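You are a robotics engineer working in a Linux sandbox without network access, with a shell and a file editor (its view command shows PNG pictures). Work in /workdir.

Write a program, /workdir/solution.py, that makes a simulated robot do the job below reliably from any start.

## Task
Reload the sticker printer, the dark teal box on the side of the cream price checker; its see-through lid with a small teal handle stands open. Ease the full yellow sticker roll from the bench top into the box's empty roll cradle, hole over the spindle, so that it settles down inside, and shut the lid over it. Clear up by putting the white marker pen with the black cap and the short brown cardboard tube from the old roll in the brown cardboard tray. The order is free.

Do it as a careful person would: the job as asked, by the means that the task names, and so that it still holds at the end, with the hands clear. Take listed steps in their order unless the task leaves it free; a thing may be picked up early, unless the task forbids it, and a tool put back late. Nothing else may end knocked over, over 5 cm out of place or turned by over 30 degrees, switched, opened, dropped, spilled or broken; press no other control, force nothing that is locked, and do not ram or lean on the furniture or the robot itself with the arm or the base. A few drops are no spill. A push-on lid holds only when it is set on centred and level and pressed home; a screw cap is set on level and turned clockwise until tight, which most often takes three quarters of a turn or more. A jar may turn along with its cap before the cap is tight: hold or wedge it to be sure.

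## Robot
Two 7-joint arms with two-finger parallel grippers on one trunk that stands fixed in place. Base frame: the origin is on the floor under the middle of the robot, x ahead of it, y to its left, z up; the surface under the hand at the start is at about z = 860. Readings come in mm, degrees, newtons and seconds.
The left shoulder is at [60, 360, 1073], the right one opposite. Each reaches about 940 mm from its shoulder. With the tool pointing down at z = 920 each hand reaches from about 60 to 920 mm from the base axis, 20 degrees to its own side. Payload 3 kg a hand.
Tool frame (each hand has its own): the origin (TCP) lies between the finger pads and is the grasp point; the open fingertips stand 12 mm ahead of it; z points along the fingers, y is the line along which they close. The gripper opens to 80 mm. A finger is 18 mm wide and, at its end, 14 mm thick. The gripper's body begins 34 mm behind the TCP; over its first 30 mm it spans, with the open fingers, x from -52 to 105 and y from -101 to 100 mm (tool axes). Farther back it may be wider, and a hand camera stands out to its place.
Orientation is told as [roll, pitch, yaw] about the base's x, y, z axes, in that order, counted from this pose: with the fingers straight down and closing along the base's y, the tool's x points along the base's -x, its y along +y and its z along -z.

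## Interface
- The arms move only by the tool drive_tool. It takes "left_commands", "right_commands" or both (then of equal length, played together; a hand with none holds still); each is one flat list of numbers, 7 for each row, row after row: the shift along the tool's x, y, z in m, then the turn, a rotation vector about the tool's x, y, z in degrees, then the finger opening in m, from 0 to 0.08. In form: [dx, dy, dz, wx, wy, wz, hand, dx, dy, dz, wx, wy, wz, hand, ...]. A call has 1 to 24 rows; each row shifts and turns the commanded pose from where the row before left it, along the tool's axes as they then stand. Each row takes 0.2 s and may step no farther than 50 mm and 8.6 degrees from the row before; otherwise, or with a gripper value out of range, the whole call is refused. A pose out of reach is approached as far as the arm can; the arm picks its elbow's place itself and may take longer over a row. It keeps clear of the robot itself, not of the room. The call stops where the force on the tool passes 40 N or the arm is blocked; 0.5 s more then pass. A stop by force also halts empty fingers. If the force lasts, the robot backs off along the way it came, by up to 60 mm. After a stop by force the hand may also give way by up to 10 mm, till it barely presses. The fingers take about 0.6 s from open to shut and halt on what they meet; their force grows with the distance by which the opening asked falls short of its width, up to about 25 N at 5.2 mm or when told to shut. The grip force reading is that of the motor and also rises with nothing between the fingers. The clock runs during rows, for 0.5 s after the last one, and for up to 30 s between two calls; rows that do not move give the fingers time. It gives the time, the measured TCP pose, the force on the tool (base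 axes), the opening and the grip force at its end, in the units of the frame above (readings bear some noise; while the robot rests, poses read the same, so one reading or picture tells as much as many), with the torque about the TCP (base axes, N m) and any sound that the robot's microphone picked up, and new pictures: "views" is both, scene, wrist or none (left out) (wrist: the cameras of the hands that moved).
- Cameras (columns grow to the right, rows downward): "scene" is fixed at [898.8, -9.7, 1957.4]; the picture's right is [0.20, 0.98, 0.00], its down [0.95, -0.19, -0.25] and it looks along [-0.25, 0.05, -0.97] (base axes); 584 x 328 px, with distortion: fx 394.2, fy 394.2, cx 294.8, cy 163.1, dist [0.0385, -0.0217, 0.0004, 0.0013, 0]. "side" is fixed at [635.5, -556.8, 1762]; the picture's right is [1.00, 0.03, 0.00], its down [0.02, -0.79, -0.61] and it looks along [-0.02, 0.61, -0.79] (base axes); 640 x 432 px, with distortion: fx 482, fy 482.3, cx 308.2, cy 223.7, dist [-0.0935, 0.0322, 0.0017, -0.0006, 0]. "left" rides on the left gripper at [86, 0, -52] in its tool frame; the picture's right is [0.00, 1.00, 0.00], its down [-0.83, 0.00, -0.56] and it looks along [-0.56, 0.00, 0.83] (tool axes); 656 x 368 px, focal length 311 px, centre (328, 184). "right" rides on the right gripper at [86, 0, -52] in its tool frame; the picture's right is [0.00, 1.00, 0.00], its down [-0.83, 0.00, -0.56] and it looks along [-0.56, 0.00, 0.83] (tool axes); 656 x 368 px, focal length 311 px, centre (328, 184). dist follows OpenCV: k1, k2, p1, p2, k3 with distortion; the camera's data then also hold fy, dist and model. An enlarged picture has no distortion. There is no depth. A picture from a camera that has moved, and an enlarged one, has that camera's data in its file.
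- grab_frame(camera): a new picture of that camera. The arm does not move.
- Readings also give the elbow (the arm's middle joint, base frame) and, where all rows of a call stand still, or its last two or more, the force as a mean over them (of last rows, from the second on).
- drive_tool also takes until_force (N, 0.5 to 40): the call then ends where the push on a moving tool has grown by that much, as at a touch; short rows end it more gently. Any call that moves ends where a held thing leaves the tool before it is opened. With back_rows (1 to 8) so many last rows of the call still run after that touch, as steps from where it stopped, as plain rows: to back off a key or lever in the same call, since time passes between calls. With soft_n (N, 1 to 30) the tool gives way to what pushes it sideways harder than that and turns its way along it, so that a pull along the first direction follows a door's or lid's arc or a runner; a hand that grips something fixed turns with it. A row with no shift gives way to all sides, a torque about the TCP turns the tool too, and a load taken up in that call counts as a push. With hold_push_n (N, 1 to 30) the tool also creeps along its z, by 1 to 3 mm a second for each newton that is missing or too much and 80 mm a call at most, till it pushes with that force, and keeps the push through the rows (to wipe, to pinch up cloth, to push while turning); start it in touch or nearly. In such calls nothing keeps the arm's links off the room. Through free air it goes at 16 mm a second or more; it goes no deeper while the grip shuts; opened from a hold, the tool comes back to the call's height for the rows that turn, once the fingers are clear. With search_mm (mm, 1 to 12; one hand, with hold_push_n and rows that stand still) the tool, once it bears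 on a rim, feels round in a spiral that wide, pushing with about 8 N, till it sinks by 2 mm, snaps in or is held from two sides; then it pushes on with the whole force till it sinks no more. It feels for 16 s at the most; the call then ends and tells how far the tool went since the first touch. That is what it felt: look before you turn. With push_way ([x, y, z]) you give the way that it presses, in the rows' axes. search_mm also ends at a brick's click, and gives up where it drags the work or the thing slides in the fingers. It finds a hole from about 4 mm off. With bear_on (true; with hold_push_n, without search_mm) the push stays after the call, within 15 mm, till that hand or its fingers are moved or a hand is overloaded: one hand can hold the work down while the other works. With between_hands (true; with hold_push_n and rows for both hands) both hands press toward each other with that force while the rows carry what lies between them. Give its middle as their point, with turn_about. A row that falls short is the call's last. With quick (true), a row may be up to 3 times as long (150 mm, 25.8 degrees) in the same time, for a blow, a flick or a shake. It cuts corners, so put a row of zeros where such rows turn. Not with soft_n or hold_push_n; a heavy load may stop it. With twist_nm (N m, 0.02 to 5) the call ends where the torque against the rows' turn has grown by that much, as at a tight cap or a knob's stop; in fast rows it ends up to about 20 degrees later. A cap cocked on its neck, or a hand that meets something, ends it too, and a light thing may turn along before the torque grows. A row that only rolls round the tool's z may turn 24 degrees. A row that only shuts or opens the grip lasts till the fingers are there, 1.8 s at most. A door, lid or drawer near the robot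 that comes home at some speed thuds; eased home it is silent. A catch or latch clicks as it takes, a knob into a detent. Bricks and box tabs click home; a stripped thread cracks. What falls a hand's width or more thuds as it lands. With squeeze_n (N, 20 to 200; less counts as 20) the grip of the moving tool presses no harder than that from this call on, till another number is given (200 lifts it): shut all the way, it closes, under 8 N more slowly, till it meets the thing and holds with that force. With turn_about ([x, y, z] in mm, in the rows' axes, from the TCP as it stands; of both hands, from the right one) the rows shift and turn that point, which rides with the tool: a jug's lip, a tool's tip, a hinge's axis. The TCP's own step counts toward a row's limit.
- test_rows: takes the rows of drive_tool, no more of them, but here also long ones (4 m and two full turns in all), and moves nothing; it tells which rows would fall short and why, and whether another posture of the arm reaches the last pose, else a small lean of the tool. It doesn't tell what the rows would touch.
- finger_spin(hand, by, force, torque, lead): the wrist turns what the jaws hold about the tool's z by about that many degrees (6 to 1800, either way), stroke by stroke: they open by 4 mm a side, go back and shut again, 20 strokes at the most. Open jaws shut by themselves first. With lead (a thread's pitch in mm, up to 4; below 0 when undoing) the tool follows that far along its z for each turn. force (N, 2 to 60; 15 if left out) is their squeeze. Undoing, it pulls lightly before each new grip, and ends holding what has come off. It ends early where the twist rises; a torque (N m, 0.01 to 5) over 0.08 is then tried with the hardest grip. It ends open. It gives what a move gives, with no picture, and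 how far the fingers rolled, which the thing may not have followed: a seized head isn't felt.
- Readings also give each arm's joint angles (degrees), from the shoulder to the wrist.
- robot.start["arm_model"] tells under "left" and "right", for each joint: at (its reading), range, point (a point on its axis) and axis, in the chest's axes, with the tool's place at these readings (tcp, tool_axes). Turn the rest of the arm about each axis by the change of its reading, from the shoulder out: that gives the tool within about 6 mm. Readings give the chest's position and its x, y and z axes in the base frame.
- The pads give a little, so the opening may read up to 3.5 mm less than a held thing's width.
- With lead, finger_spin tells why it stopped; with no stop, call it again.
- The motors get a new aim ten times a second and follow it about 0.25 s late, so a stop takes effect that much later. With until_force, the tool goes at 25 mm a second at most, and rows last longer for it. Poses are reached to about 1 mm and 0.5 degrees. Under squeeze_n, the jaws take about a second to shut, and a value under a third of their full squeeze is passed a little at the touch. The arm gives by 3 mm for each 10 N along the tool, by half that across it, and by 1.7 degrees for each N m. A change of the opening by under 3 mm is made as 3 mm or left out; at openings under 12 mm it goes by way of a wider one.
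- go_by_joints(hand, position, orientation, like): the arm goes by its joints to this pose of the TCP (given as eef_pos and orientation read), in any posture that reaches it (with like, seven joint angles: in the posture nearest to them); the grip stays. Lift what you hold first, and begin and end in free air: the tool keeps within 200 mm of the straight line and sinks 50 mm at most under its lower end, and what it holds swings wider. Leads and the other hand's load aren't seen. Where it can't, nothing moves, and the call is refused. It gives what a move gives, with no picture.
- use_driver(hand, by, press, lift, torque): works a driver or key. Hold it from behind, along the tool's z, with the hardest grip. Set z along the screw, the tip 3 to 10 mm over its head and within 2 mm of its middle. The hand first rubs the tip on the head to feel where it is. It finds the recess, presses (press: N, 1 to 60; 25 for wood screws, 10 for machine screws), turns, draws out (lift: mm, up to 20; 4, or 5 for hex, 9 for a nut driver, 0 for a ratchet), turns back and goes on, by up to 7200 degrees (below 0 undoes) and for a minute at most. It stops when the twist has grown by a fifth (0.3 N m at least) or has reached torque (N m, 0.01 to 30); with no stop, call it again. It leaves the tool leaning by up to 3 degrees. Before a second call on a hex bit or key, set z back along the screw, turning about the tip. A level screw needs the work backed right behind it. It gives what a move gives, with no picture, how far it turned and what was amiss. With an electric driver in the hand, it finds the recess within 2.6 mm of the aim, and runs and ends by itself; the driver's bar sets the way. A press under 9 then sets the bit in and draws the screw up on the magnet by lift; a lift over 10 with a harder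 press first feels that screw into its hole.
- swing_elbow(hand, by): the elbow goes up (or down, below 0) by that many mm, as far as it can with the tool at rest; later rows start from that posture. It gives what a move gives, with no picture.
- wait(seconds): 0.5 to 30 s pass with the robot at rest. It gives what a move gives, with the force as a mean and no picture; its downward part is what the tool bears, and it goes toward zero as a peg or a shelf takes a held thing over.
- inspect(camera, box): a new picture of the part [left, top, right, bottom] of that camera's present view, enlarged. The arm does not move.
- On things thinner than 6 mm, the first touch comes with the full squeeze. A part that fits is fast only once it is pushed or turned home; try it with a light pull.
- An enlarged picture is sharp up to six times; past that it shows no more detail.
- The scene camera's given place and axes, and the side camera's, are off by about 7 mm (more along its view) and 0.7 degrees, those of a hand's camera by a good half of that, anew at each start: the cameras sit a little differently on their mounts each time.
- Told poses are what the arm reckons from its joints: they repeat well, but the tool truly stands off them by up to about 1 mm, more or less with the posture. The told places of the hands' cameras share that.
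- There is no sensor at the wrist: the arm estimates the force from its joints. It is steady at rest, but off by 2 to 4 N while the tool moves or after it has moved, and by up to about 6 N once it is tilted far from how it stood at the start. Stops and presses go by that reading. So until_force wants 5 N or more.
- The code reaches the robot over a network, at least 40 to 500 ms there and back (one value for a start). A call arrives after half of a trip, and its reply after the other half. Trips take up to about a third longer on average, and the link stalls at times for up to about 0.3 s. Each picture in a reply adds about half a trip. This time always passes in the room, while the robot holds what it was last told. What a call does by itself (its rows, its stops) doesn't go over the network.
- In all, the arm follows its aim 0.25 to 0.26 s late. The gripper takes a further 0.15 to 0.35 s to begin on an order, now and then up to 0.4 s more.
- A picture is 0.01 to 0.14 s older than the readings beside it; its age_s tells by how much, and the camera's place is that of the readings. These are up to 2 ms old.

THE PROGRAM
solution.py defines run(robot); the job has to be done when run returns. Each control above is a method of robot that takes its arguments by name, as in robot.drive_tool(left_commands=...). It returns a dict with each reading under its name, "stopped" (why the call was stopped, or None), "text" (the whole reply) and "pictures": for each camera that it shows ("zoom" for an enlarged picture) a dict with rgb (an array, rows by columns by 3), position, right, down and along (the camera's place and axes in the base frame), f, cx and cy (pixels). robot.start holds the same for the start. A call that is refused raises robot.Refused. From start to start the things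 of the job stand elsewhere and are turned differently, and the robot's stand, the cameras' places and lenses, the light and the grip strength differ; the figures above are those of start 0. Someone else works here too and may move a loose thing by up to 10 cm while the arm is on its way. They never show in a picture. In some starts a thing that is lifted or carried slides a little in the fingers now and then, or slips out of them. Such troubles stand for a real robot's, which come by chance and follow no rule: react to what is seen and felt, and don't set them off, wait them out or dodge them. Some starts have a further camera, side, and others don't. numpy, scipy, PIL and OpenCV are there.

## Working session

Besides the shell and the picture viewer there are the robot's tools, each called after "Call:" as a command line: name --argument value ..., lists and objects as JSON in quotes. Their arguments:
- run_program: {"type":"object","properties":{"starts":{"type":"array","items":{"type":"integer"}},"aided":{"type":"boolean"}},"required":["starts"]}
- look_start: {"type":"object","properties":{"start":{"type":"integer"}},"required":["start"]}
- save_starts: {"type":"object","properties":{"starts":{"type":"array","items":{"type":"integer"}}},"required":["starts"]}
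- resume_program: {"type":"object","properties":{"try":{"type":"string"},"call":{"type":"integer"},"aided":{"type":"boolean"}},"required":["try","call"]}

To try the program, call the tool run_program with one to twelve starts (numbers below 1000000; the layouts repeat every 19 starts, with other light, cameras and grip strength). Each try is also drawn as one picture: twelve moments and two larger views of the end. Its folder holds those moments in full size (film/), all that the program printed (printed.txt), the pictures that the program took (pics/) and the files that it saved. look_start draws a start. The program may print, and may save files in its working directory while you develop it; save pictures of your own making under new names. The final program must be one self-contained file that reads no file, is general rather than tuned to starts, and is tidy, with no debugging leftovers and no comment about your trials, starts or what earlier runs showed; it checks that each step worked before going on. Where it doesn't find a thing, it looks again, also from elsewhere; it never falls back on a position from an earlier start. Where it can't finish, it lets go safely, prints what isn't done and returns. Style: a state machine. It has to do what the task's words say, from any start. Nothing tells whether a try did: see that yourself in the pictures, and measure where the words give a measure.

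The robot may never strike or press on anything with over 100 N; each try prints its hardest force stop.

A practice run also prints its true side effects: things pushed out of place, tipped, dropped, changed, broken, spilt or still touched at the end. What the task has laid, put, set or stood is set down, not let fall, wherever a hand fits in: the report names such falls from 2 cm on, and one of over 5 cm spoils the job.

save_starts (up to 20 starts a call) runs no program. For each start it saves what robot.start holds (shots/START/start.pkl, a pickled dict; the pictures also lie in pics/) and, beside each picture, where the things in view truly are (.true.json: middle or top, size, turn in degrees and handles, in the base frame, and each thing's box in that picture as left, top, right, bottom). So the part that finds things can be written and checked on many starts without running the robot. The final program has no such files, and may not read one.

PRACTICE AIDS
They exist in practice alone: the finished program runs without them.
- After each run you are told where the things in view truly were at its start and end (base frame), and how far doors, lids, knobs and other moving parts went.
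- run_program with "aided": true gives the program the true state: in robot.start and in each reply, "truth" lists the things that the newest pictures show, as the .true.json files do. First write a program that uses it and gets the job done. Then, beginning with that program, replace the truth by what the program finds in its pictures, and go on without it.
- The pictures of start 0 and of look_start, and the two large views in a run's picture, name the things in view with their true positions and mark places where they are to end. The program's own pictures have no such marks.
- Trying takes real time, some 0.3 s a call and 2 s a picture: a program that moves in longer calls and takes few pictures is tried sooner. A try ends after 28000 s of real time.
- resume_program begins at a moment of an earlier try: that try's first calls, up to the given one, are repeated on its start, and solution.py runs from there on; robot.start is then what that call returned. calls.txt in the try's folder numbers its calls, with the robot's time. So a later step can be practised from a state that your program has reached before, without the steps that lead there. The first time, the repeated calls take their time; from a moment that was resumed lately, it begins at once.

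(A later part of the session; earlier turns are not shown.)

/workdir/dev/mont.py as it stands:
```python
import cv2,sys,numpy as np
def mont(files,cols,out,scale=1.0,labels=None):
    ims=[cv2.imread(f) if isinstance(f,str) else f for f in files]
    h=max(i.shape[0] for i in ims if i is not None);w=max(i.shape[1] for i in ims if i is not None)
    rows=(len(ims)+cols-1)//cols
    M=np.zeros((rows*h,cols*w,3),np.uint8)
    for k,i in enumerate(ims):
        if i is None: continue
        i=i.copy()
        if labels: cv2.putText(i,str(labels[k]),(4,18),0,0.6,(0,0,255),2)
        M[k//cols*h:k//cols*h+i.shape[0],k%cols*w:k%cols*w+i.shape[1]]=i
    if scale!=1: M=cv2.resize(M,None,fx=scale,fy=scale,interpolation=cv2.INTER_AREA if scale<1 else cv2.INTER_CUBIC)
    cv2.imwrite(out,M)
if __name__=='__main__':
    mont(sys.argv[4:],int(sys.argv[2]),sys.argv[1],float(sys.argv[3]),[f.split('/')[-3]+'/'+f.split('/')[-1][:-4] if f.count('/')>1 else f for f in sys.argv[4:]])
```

View /workdir/dev/m1.png

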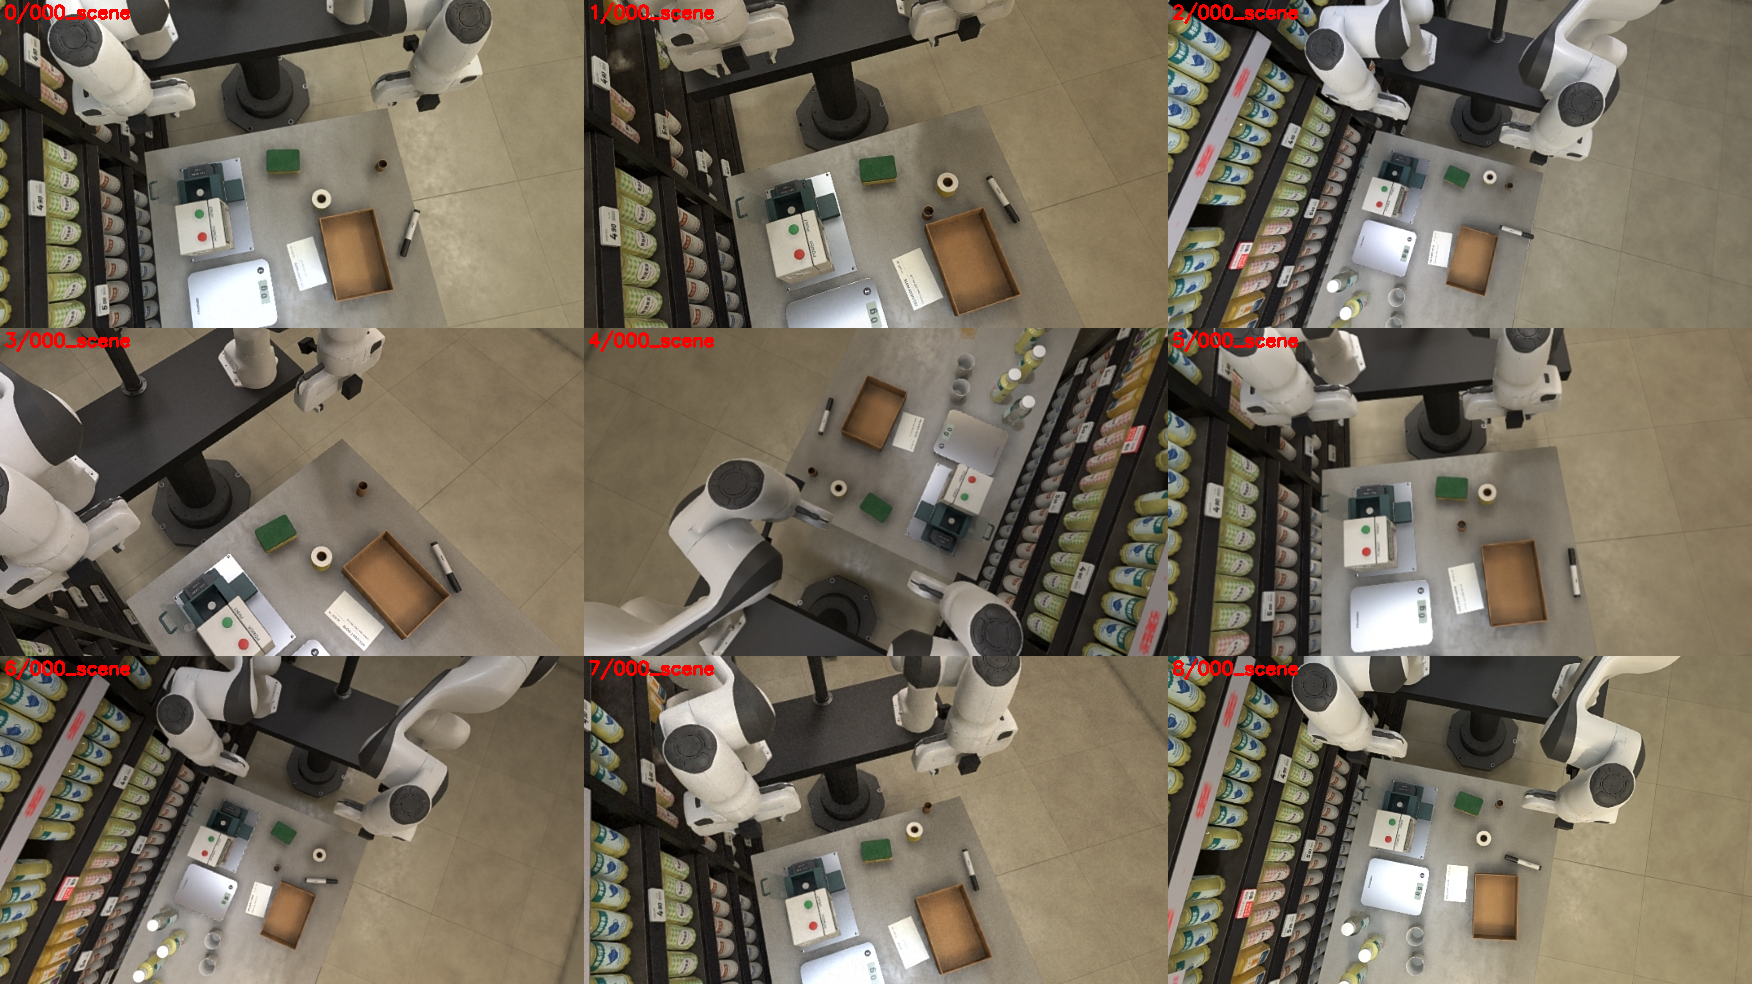

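View /workdir/dev/m2.png

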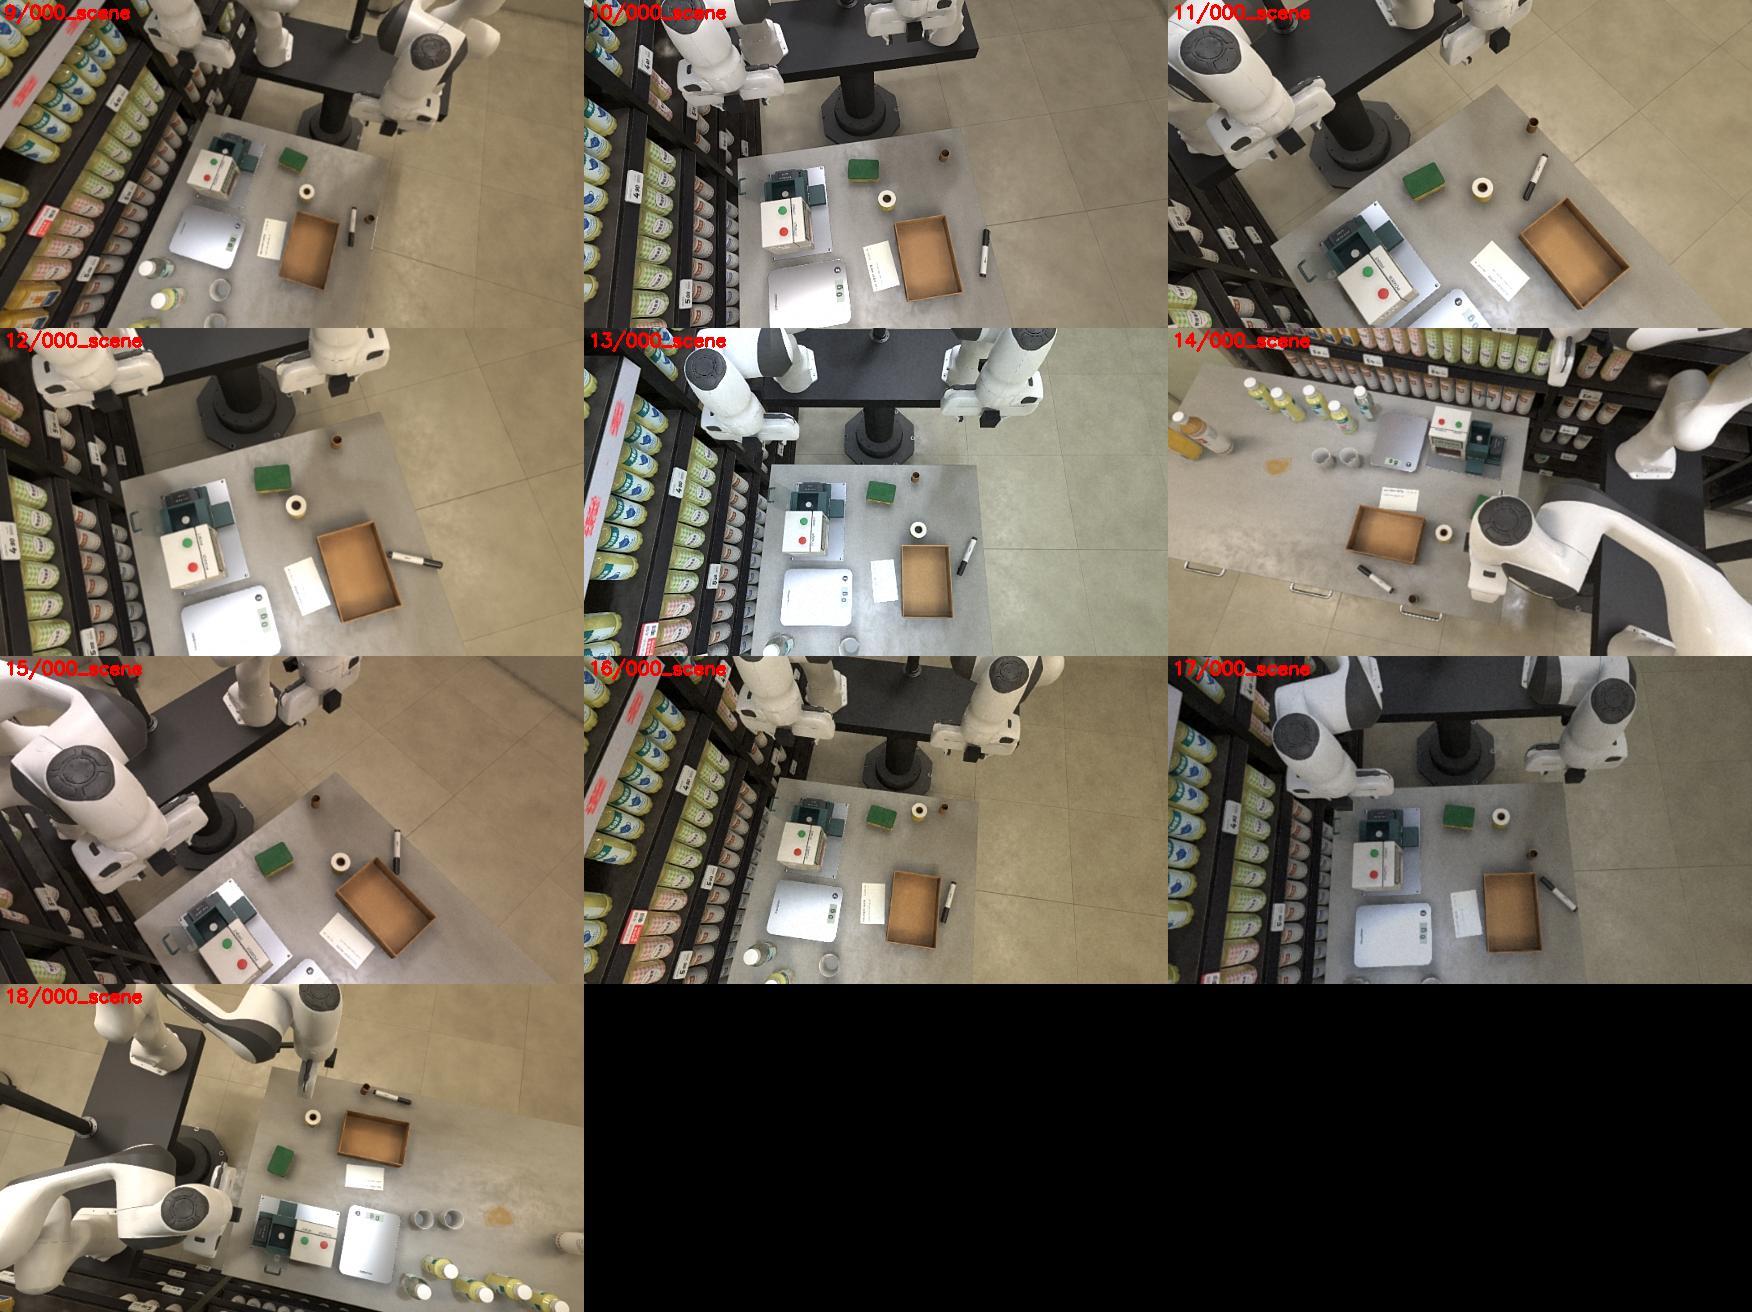

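```bash
cd /workdir; cat > dev/lib0.py <<'E'
import numpy as np, cv2, pickle
from scipy.spatial.transform import Rotation as Rot
R0=np.diag([-1.,1.,-1.])
def rpy2R(o): return Rot.from_euler('xyz',o,degrees=True).as_matrix()@R0
def R2rpy(R): return Rot.from_matrix(R@R0.T).as_euler('xyz',degrees=True)
class Bot:
    def __init__(s,robot):
        s.r=robot; s.last=robot.start
        s.p={h:np.array(s.last[h+'_eef_pos'],float) for h in('left','right')}
        s.R={h:rpy2R(s.last[h+'_orientation']) for h in('left','right')}
        s.g={h:min(80,s.last[h+'_finger_gap']) for h in('left','right')}
        s.n=0
    def sync(s,h):
        s.p[h]=np.array(s.last[h+'_eef_pos'],float); s.R[h]=rpy2R(s.last[h+'_orientation'])
    def rows(s,h,p,R,g,step=45,astep=8):
        p0,Ra=s.p[h],s.R[h]
        rv=Rot.from_matrix(Ra.T@R).as_rotvec()
        n=int(max(1,np.ceil(np.linalg.norm(p-p0)/step),np.ceil(np.degrees(np.linalg.norm(rv))/astep)))
        out=[]
        for i in range(n):
            Ri=Ra@Rot.from_rotvec(rv*i/n).as_matrix()
            out.append(list(Ri.T@(p-p0)/n/1000)+list(np.degrees(rv)/n)+[g/1000])
        return out
    def go(s,h,p=None,o=None,g=None,step=45,astep=8,extra=0,**kw):
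        p=s.p[h] if p is None else np.array(p,float)
        R=s.R[h] if o is None else (rpy2R(o) if np.ndim(o)==1 else o)
        if g is not None: s.g[h]=g
        rows=s.rows(h,p,R,s.g[h],step,astep)+[[0]*6+[s.g[h]/1000]]*extra
        for k in range(0,len(rows),24):
            s.last=s.r.drive_tool(**{h+'_commands':[float(x) for r in rows[k:k+24] for x in r]},**kw)
            if s.last['stopped']: break
        s.p[h],s.R[h]=p,R
        L=s.last
        print(h,'->',np.round(p,1),'at',L[h+'_eef_pos'],L[h+'_orientation'],'F',L[h+'_contact_force'],'gap',L[h+'_finger_gap'],L[h+'_gripper_force'],'J',L[h+'_joint angles'],'stop',L['stopped'],'t',L['time_s'])
        if L['stopped']: s.sync(h)
        return L
    def snap(s,cam,name,box=None):
        r=s.r.grab_frame(camera=cam) if box is None else s.r.inspect(camera=cam,box=box)
        pic=list(r['pictures'].values())[0]
        pickle.dump(pic,open(name+'.pkl','wb'))
        cv2.imwrite(name+'.png',pic['rgb'][...,::-1])
        return r
E
cat dev/lib0.py > solution.py; cat >> solution.py <<'E'
def run(robot):
    b=Bot(robot)
    print(robot.start.get('truth'))
    L=b.go('right',[667,-224,1120],[0,0,0])
    print(L['text'])
    print(L.keys())
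    r=b.snap('right','a1'); print(r['text'], r.keys())
    r=b.snap('right','a1z',[200,20,456,200]); print(r['text'],{k:(v if k!='rgb' else v.shape) for k,v in r['pictures']['zoom'].items()})
    b.go('right',[740,-224,1100],[0,0,0])
    b.snap('right','a2')
    b.go('right',[667,-150,1100],[0,0,-90])
    b.snap('right','a3')
    b.go('right',[667,-80,1020],[-30,0,-90])
    b.go('right',[667,-80,1020],[0,-30,-90])
    b.snap('right','a4')
    b.go('right',[600,-224,1100],[0,0,0])
    b.go('right',[540,-224,1000],[0,-30,0])
    b.snap('right','a5')
    b.snap('side','s1',[260,290,440,420])
    b.snap('left','l1',[130,110,380,280])
E
```

```text
(no output)
```

Call:
run_program --starts '[0]' --aided true

```text
start 0: the program ran to its end; ended at 16 s after 15 calls; force stops 0; side effects: none; picture: runs/002_start0/film.png
truly, at the start (base frame, mm): sticker roll middle [741.0, 93.0, 882.0], turned 124.0 degrees; sticker roll bay top [667.0, -224.0, 905.0], turned 180.0 degrees; sticker roll lid middle [667.0, -288.0, 1013.0], turned to 105.0 degrees (shut 0.0, open 105.0); marker pen middle [874.0, 314.0, 869.0], turned -33.0 degrees; cardboard delivery tray middle [900.0, 150.0, 887.0], turned 180.0 degrees; empty roll core middle [677.0, 281.0, 882.0], turned -95.0 degrees; print button middle [737.0, -217.0, 1011.0], slid to -0.0 (shut 0.0, open 3.0); power button middle [793.0, -217.0, 1011.0], slid to -0.0 (shut 0.0, open 3.0); battery pack middle [604.0, -220.0, 897.0], turned 180.0 degrees; green tea price tag middle [650.0, -542.0, 1105.0], turned 180.0 degrees; green tea bottle middle [491.0, -606.0, 1203.0], turned -166.0 degrees; green tea bottle middle [555.0, -612.0, 1203.0], turned 165.0 degrees; green tea bottle middle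 [619.0, -609.0, 1203.0], turned -172.0 degrees; green tea bottle middle [683.0, -606.0, 1203.0], turned 148.0 degrees; green tea bottle middle [747.0, -612.0, 1203.0], turned 170.0 degrees; green tea price tag middle [280.0, -542.0, 1105.0], turned 180.0 degrees
truly, at the end (base frame, mm): sticker roll middle [741.0, 93.0, 882.0], turned 124.0 degrees; sticker roll bay top [667.0, -224.0, 905.0], turned 180.0 degrees; sticker roll lid middle [667.0, -288.0, 1013.0], turned to 105.0 degrees (shut 0.0, open 105.0); marker pen middle [874.0, 314.0, 869.0], turned -33.0 degrees; cardboard delivery tray middle [900.0, 150.0, 887.0], turned 180.0 degrees; empty roll core middle [677.0, 281.0, 882.0], turned -95.0 degrees; battery pack middle [604.0, -220.0, 897.0], turned 180.0 degrees; print button middle [737.0, -217.0, 1011.0], slid to -0.0 (shut 0.0, open 3.0); power button middle [793.0, -217.0, 1011.0], slid to -0.0 (shut 0.0, open 3.0); sponge middle [610.0, 10.0, 876.0]; green tea price tag middle [650.0, -542.0, 1105.0], turned 180.0 degrees; grape tea bottle middle [562.0, -596.0, 971.0], turned 170.0 degrees; grape tea bottle middle [494.0, -598.0, 971.0], turned -172.0 degrees; grape tea bottle middle [630.0, -600.0, 971.0], turned 180.0 degrees; kitchen scale tare button middle [895.0, -104.0, 879.0], slid to -0.0 (shut 0.0, open 2.0); grape tea bottle middle [698.0, -598.0, 971.0], turned 160.0 degrees
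truly, parts that move: sticker roll lid turns from 0 (shut) to 105 (open) degrees: 105 at the start, 105 to 105 on the way, 105 at the end; print button slides from 0 (shut) to 3 (open) mm: -0 at the start, -0 to -0 on the way, -0 at the end; power button slides from 0 (shut) to 3 (open) mm: -0 at the start, -0 to -0 on the way, -0 at the end; kitchen scale tare button slides from 0 (shut) to 2 (open) mm: -0 at the start, -0 to -0 on the way, -0 at the end; spares drawer slides from 0 (shut) to 330 (open) mm: 0 at the start, 0 to 0 on the way, 0 at the end
torque: [-0.08, -0.23, -0.08]
left_finger_gap: 79.9
left_gripper_force: 0.0
left_joint angles: [5.4, -3.6, 0.0, 107.3, 0.0, 76.2, 5.3]
left_elbow: [122.2, 354.0, 1394.0]
right_eef_pos: [667.2, -223.5, 1120.0]
right_orientation: [0.0, 0.1, 0.1]
right_contact_force: [-1.2, -0.4, -3.1]
right_ft_torque: [0.09, -0.24, 0.14]
right_finger_gap: 79.9
right_gripper_force: 0.0
right_joint angles: [7.3, 11.5, 5.9, 96.3, -1.2, 72.3, 13.4]
right_elbow: [201.1, -333.1, 1365.9]
right joints allow a turn about the tool's z of: [100.0, -220.0]
chest position: [0.1, 0.1, 1072.8]
chest axes: [[1.0, 0.0001, -0.0002], [-0.0001, 1.0, 0.0], [0.0002, 0.0, 1.0]]
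dict_keys(['stopped', 'text', 'time_s', 'left_eef_pos', 'left_orientation', 'left_contact_force', 'left_ft_torque', 'left_finger_gap', 'left_gripper_force', 'left_joint angles', 'left_elbow', 'right_eef_pos', 'right_orientation', 'right_contact_force', 'right_ft_torque', 'right_finger_gap', 'right_gripper_force', 'right_joint angles', 'right_elbow', "right joints allow a turn about the tool's z of", 'chest position', 'chest axes', 'truth', 'pictures'])
taken dict_keys(['stopped', 'text', 'taken', 'truth', 'pictures'])
2.04 times; it has an f, cx and cy of its own {'position': array([ 581.5, -224.2, 1171.6]), 'right': array([ 1.5e-03,  1.0e+00, -5.0e-04]), 'down': array([ 8.270e-01, -8.000e-04,  5.623e-01]), 'along': array([ 0.5623, -0.0013, -0.827 ]), 'f': 635.5, 'cx': 328.0, 'cy': 335.3, 'age_s': 0.033, 'rgb': (368, 656, 3)}
right -> [ 740. -224. 1100.] at [740.0, -223.3, 1100.4] [0.0, 0.1, 0.0] F [-0.9, -0.9, -0.7] gap 79.9 0.0 J [7.3, 26.4, 5.3, 77.6, -2.4, 76.3, 12.6] stop None t 3.1
right -> [ 667. -150. 1100.] at [666.8, -150.1, 1100.5] [0.0, 0.0, -90.0] F [0.0, -0.9, -0.5] gap 79.9 0.1 J [21.4, 15.6, -2.6, 93.5, 0.7, 70.9, 108.7] stop None t 6.4
right -> [ 667.  -80. 1020.] at [666.8, -79.7, 1020.0] [-30.0, 0.2, -89.8] F [-2.0, 1.1, 0.3] gap 79.9 0.0 J [20.4, 49.4, 1.5, 49.2, 10.2, 109.3, 112.3] stop None t 8.2
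right -> [ 667.  -80. 1020.] at [666.6, -79.2, 1019.9] [0.0, -30.1, -89.8] F [0.4, -1.9, -1.3] gap 79.9 0.1 J [53.8, 37.6, -30.2, 77.7, -8.9, 82.8, 118.7] stop None t 10.2
right -> [ 600. -224. 1100.] at [600.0, -223.4, 1100.3] [0.2, 0.0, 0.3] F [-0.1, -0.6, -0.5] gap 79.9 0.1 J [40.0, 0.3, -25.9, 113.7, 0.4, 65.9, 13.6] stop None t 13.5
right -> [ 540. -224. 1000.] at [539.4, -223.4, 1000.2] [-0.1, -29.9, -0.1] F [-0.3, -0.8, -0.7] gap 79.9 0.0 J [28.4, -9.9, -16.2, 150.4, -42.3, 13.0, 51.2] stop None t 15.0
```

```bash
cd /workdir; ls runs/002_start0 runs/002_start0/*/; cat runs/002_start0/calls.txt | cut -c1-200; d=runs/002_start0; python3 dev/mont.py dev/m1.png 2 1.4 $d/a1.png $d/a1z.png $d/a2.png $d/a3.png $d/a4.png $d/a5.png;  python3 dev/mont.py dev/m2.png 2 1.2 $d/s1.png $d/l1.png
```

```text
runs/002_start0:
a1.pkl
a1.png
a1z.pkl
a1z.png
a2.pkl
a2.png
a3.pkl
a3.png
a4.pkl
a4.png
a5.pkl
a5.png
calls.txt
film
film.png
l1.pkl
l1.png
pics
printed.txt
s1.pkl
s1.png
solution.py

runs/002_start0/film/:
00_0s.png
01_0s.png
02_6s.png
03_6s.png
04_6s.png
05_6s.png
06_14s.png
07_14s.png
08_14s.png
09_14s.png
10_16s.png
11_16s.png

runs/002_start0/pics/:
000_left.json
000_left.png
000_right.json
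000_right.png
000_scene.json
000_scene.png
000_side.json
000_side.png
002_right.json
002_right.png
003_zoom.json
003_zoom.png
005_right.json
005_right.png
008_right.json
008_right.png
011_right.json
011_right.png
015_right.json
015_right.png
016_zoom.json
016_zoom.png
017_zoom.json
017_zoom.png
1 1.6 s drive_tool
2 1.7 s grab_frame
3 1.9 s inspect
4 3.1 s drive_tool
5 3.2 s grab_frame
6 6.4 s drive_tool
7 6.5 s grab_frame
8 8.2 s drive_tool
9 10.2 s drive_tool
10 10.4 s grab_frame
11 13.5 s drive_tool
12 15.0 s drive_tool
13 15.1 s grab_frame
14 15.4 s inspect
15 15.6 s inspect
```

View /workdir/dev/m1.png

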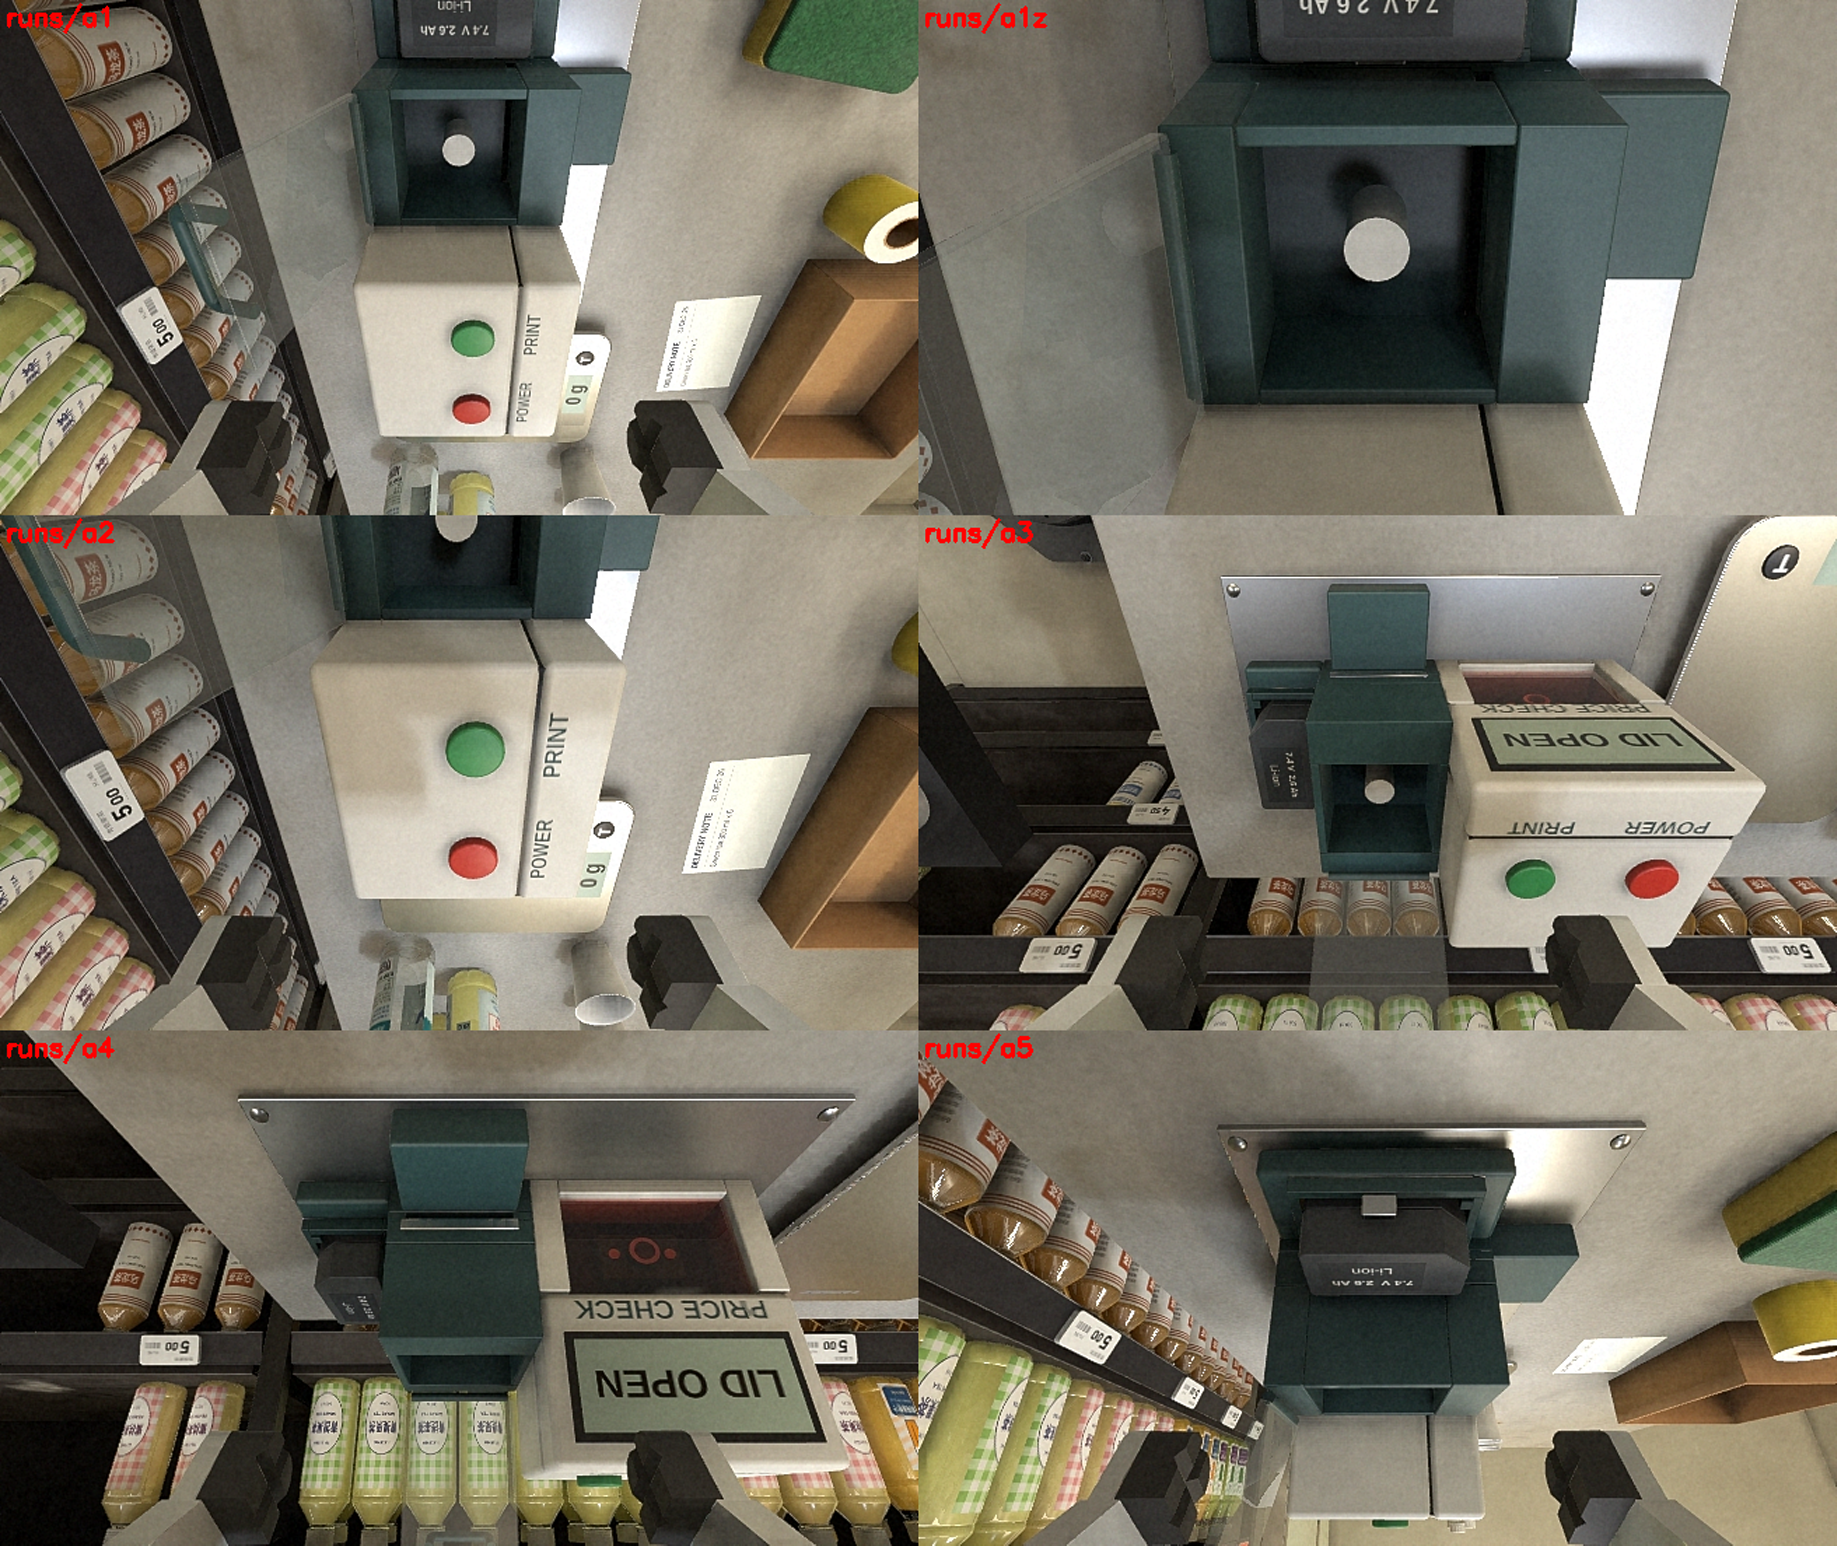

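View /workdir/dev/m2.png

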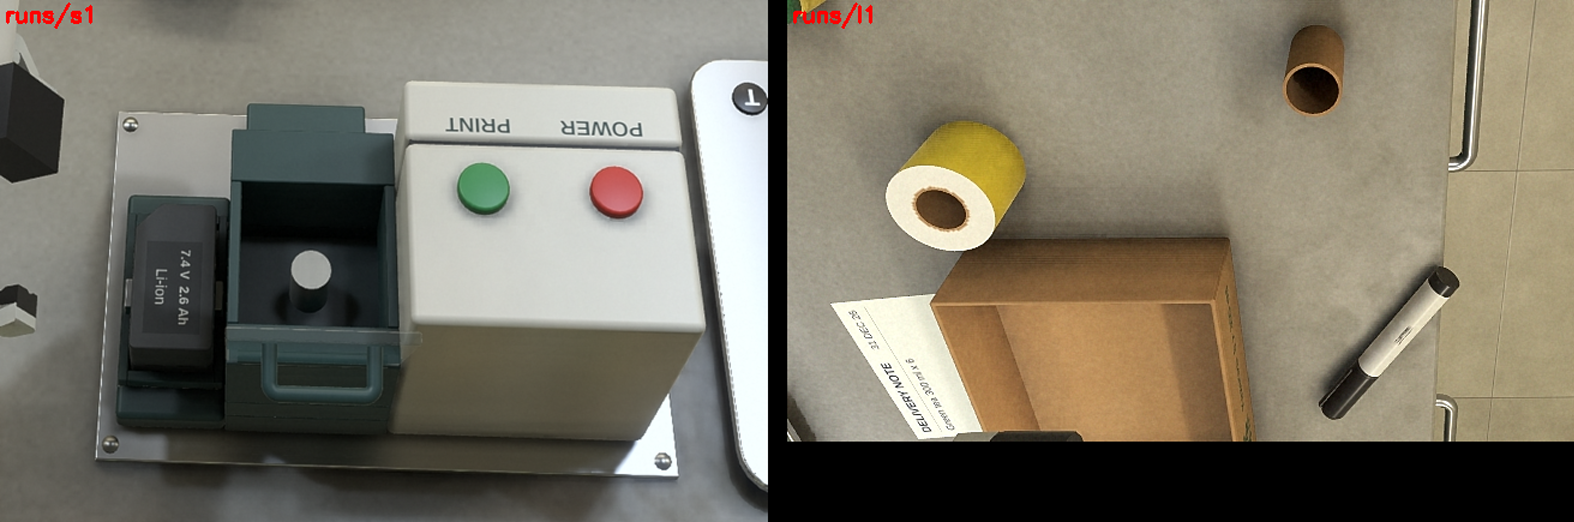

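```bash
cd /workdir; cat dev/lib0.py > solution.py; cat >> solution.py <<'E'
def run(robot):
    b=Bot(robot)
    b.go('right',[560,-170,1150],[0,0,0],g=52)
    b.go('left',[560,80,1230],[0,-56,-90],g=80)
    b.snap('left','g1',[148,40,508,280])
    b.go('right',[560,-170,1150],[0,0,90],g=52)
    b.snap('left','g2',[148,40,508,280])
    b.snap('left','g2z',[258,90,398,180])
    b.go('right',[560,-170,1150],[0,0,-90],g=80,extra=4)
    b.snap('left','g3',[148,40,508,280])
    b.go('right',[560,-170,1150],[0,0,-90],g=0,extra=4)
    b.snap('left','g4',[148,40,508,280])
    b.go('right',[560,-170,1150],[0,-45,90],g=52,extra=4)
    b.snap('left','g5',[148,40,508,280])
    b.go('right',[560,-170,1190],[0,-90,90],g=52,extra=4)
    b.snap('left','g6')
    b.go('left',[560,250,1230],[0,0,0],g=80)
    b.go('right',[560,-170,1190],[0,0,0],g=80)
    b.go('right',[530,-270,1040],[0,-45,0],g=80)
    b.snap('right','p1')
    b.snap('right','p1z',[228,130,448,300])
E
```

```text
(no output)
```

Call:
run_program --starts '[0]' --aided true

```text
start 0: the program ran to its end; ended at 38 s after 21 calls; force stops 0; side effects: none; picture: runs/003_start0/film.png
truly, at the start (base frame, mm): sticker roll middle [741.0, 93.0, 882.0], turned 124.0 degrees; sticker roll bay top [667.0, -224.0, 905.0], turned 180.0 degrees; sticker roll lid middle [667.0, -288.0, 1013.0], turned to 105.0 degrees (shut 0.0, open 105.0); marker pen middle [874.0, 314.0, 869.0], turned -33.0 degrees; cardboard delivery tray middle [900.0, 150.0, 887.0], turned 180.0 degrees; empty roll core middle [677.0, 281.0, 882.0], turned -95.0 degrees; print button middle [737.0, -217.0, 1011.0], slid to -0.0 (shut 0.0, open 3.0); power button middle [793.0, -217.0, 1011.0], slid to -0.0 (shut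 0.0, open 3.0); battery pack middle [604.0, -220.0, 897.0], turned 180.0 degrees; green tea price tag middle [650.0, -542.0, 1105.0], turned 180.0 degrees; green tea bottle middle [491.0, -606.0, 1203.0], turned -166.0 degrees; green tea bottle middle [555.0, -612.0, 1203.0], turned 165.0 degrees; green tea bottle middle [619.0, -609.0, 1203.0], turned -172.0 degrees; green tea bottle middle [683.0, -606.0, 1203.0], turned 148.0 degrees; green tea bottle middle [747.0, -612.0, 1203.0], turned 170.0 degrees; green tea price tag middle [280.0, -542.0, 1105.0], turned 180.0 degrees
truly, at the end (base frame, mm): sticker roll middle [741.0, 93.0, 882.0], turned 124.0 degrees; sticker roll bay top [667.0, -224.0, 905.0], turned 180.0 degrees; sticker roll lid middle [667.0, -288.0, 1013.0], turned to 105.0 degrees (shut 0.0, open 105.0); marker pen middle [874.0, 314.0, 869.0], turned -33.0 degrees; cardboard delivery tray middle [900.0, 150.0, 887.0], turned 180.0 degrees; empty roll core middle [677.0, 281.0, 882.0], turned -95.0 degrees; battery pack middle [604.0, -220.0, 897.0], turned 180.0 degrees; print button middle [737.0, -217.0, 1011.0], slid to -0.0 (shut 0.0, open 3.0); power button middle [793.0, -217.0, 1011.0], slid to -0.0 (shut 0.0, open 3.0); green tea price tag middle [650.0, -542.0, 1105.0], turned 180.0 degrees; bottle cap middle [562.0, -596.0, 1068.0], turned 170.0 degrees; bottle cap middle [494.0, -598.0, 1068.0], turned -172.0 degrees; sponge middle [610.0, 10.0, 876.0]; grape tea bottle middle [562.0, -596.0, 971.0], turned 170.0 degrees; grape tea bottle middle [494.0, -598.0, 971.0], turned -172.0 degrees; bottle cap middle [630.0, -600.0, 1068.0], turned 180.0 degrees
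truly, parts that move: sticker roll lid turns from 0 (shut) to 105 (open) degrees: 105 at the start, 105 to 105 on the way, 105 at the end; print button slides from 0 (shut) to 3 (open) mm: -0 at the start, -0 to -0 on the way, -0 at the end; power button slides from 0 (shut) to 3 (open) mm: -0 at the start, -0 to -0 on the way, -0 at the end; kitchen scale tare button slides from 0 (shut) to 2 (open) mm: -0 at the start, -0 to -0 on the way, -0 at the end
right -> [ 560. -170. 1150.] at [559.0, -169.9, 1150.1] [-0.1, 0.0, 0.0] F [-0.5, -0.6, -0.3] gap 52.0 0.0 J [10.4, -4.9, 10.2, 112.4, 0.8, 72.4, 20.2] stop None t 1.2
left -> [ 560.   80. 1230.] at [560.1, 80.7, 1230.0] [0.2, -56.1, -90.4] F [0.7, 0.2, -0.9] gap 79.9 0.0 J [24.0, -8.0, -8.0, 116.3, 59.0, 66.5, -97.2] stop None t 4.5
right -> [ 560. -170. 1150.] at [559.8, -170.0, 1149.3] [0.2, 0.1, 90.3] F [-1.2, -1.1, 0.1] gap 52.0 0.1 J [13.3, -4.7, 7.3, 112.3, 0.6, 72.6, -69.9] stop None t 7.8
right -> [ 560. -170. 1150.] at [559.5, -169.8, 1149.7] [0.1, -0.3, -90.0] F [-1.3, -1.2, 1.2] gap 79.9 0.0 J [7.1, -5.0, 13.4, 112.5, 0.9, 72.4, 110.1] stop None t 14.9
right -> [ 560. -170. 1150.] at [559.5, -169.8, 1149.7] [0.1, -0.3, -90.0] F [-1.3, -1.2, 1.2] gap 0.0 20.3 J [7.1, -5.0, 13.4, 112.5, 0.9, 72.4, 110.1] stop None t 17.9
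right -> [ 560. -170. 1150.] at [559.8, -170.0, 1150.0] [0.1, -45.0, 89.8] F [-2.0, 1.9, -0.6] gap 51.8 0.0 J [41.0, -10.1, -31.0, 124.0, 44.6, 63.7, -100.1] stop None t 24.8
right -> [ 560. -170. 1190.] at [559.8, -170.0, 1189.9] [62.4, -90.0, 27.4] F [-0.4, 4.0, -0.9] gap 51.8 0.0 J [40.6, -4.2, -41.8, 128.1, 87.2, 89.1, -124.9] stop None t 27.7
left -> [ 560.  250. 1230.] at [559.4, 250.8, 1230.4] [0.0, 0.1, 0.1] F [1.2, -0.6, -0.6] gap 79.9 0.0 J [5.2, -8.9, 6.5, 105.2, 1.1, 83.8, 11.6] stop None t 31.3
right -> [ 560. -170. 1190.] at [559.6, -170.4, 1190.4] [-0.2, 0.0, -0.3] F [-0.5, -1.2, -0.3] gap 79.9 0.1 J [18.6, -5.1, 2.2, 106.9, 0.0, 78.3, 21.1] stop None t 35.0
right -> [ 530. -270. 1040.] at [529.5, -269.7, 1039.8] [-0.1, -45.0, 0.1] F [0.8, -0.5, 0.9] gap 79.9 0.0 J [-28.6, -20.7, 32.3, 159.8, -40.7, -9.6, 49.3] stop None t 37.2
```

```bash
cd /workdir; d=runs/003_start0; ls $d; python3 dev/mont.py dev/m1.png 2 1.3 $d/g1.png $d/g2.png $d/g2z.png $d/g3.png $d/g4.png $d/g5.png $d/g6.png $d/p1.png
```

```text
calls.txt
film
film.png
g1.pkl
g1.png
g2.pkl
g2.png
g2z.pkl
g2z.png
g3.pkl
g3.png
g4.pkl
g4.png
g5.pkl
g5.png
g6.pkl
g6.png
p1.pkl
p1.png
p1z.pkl
p1z.png
pics
printed.txt
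solution.py
```

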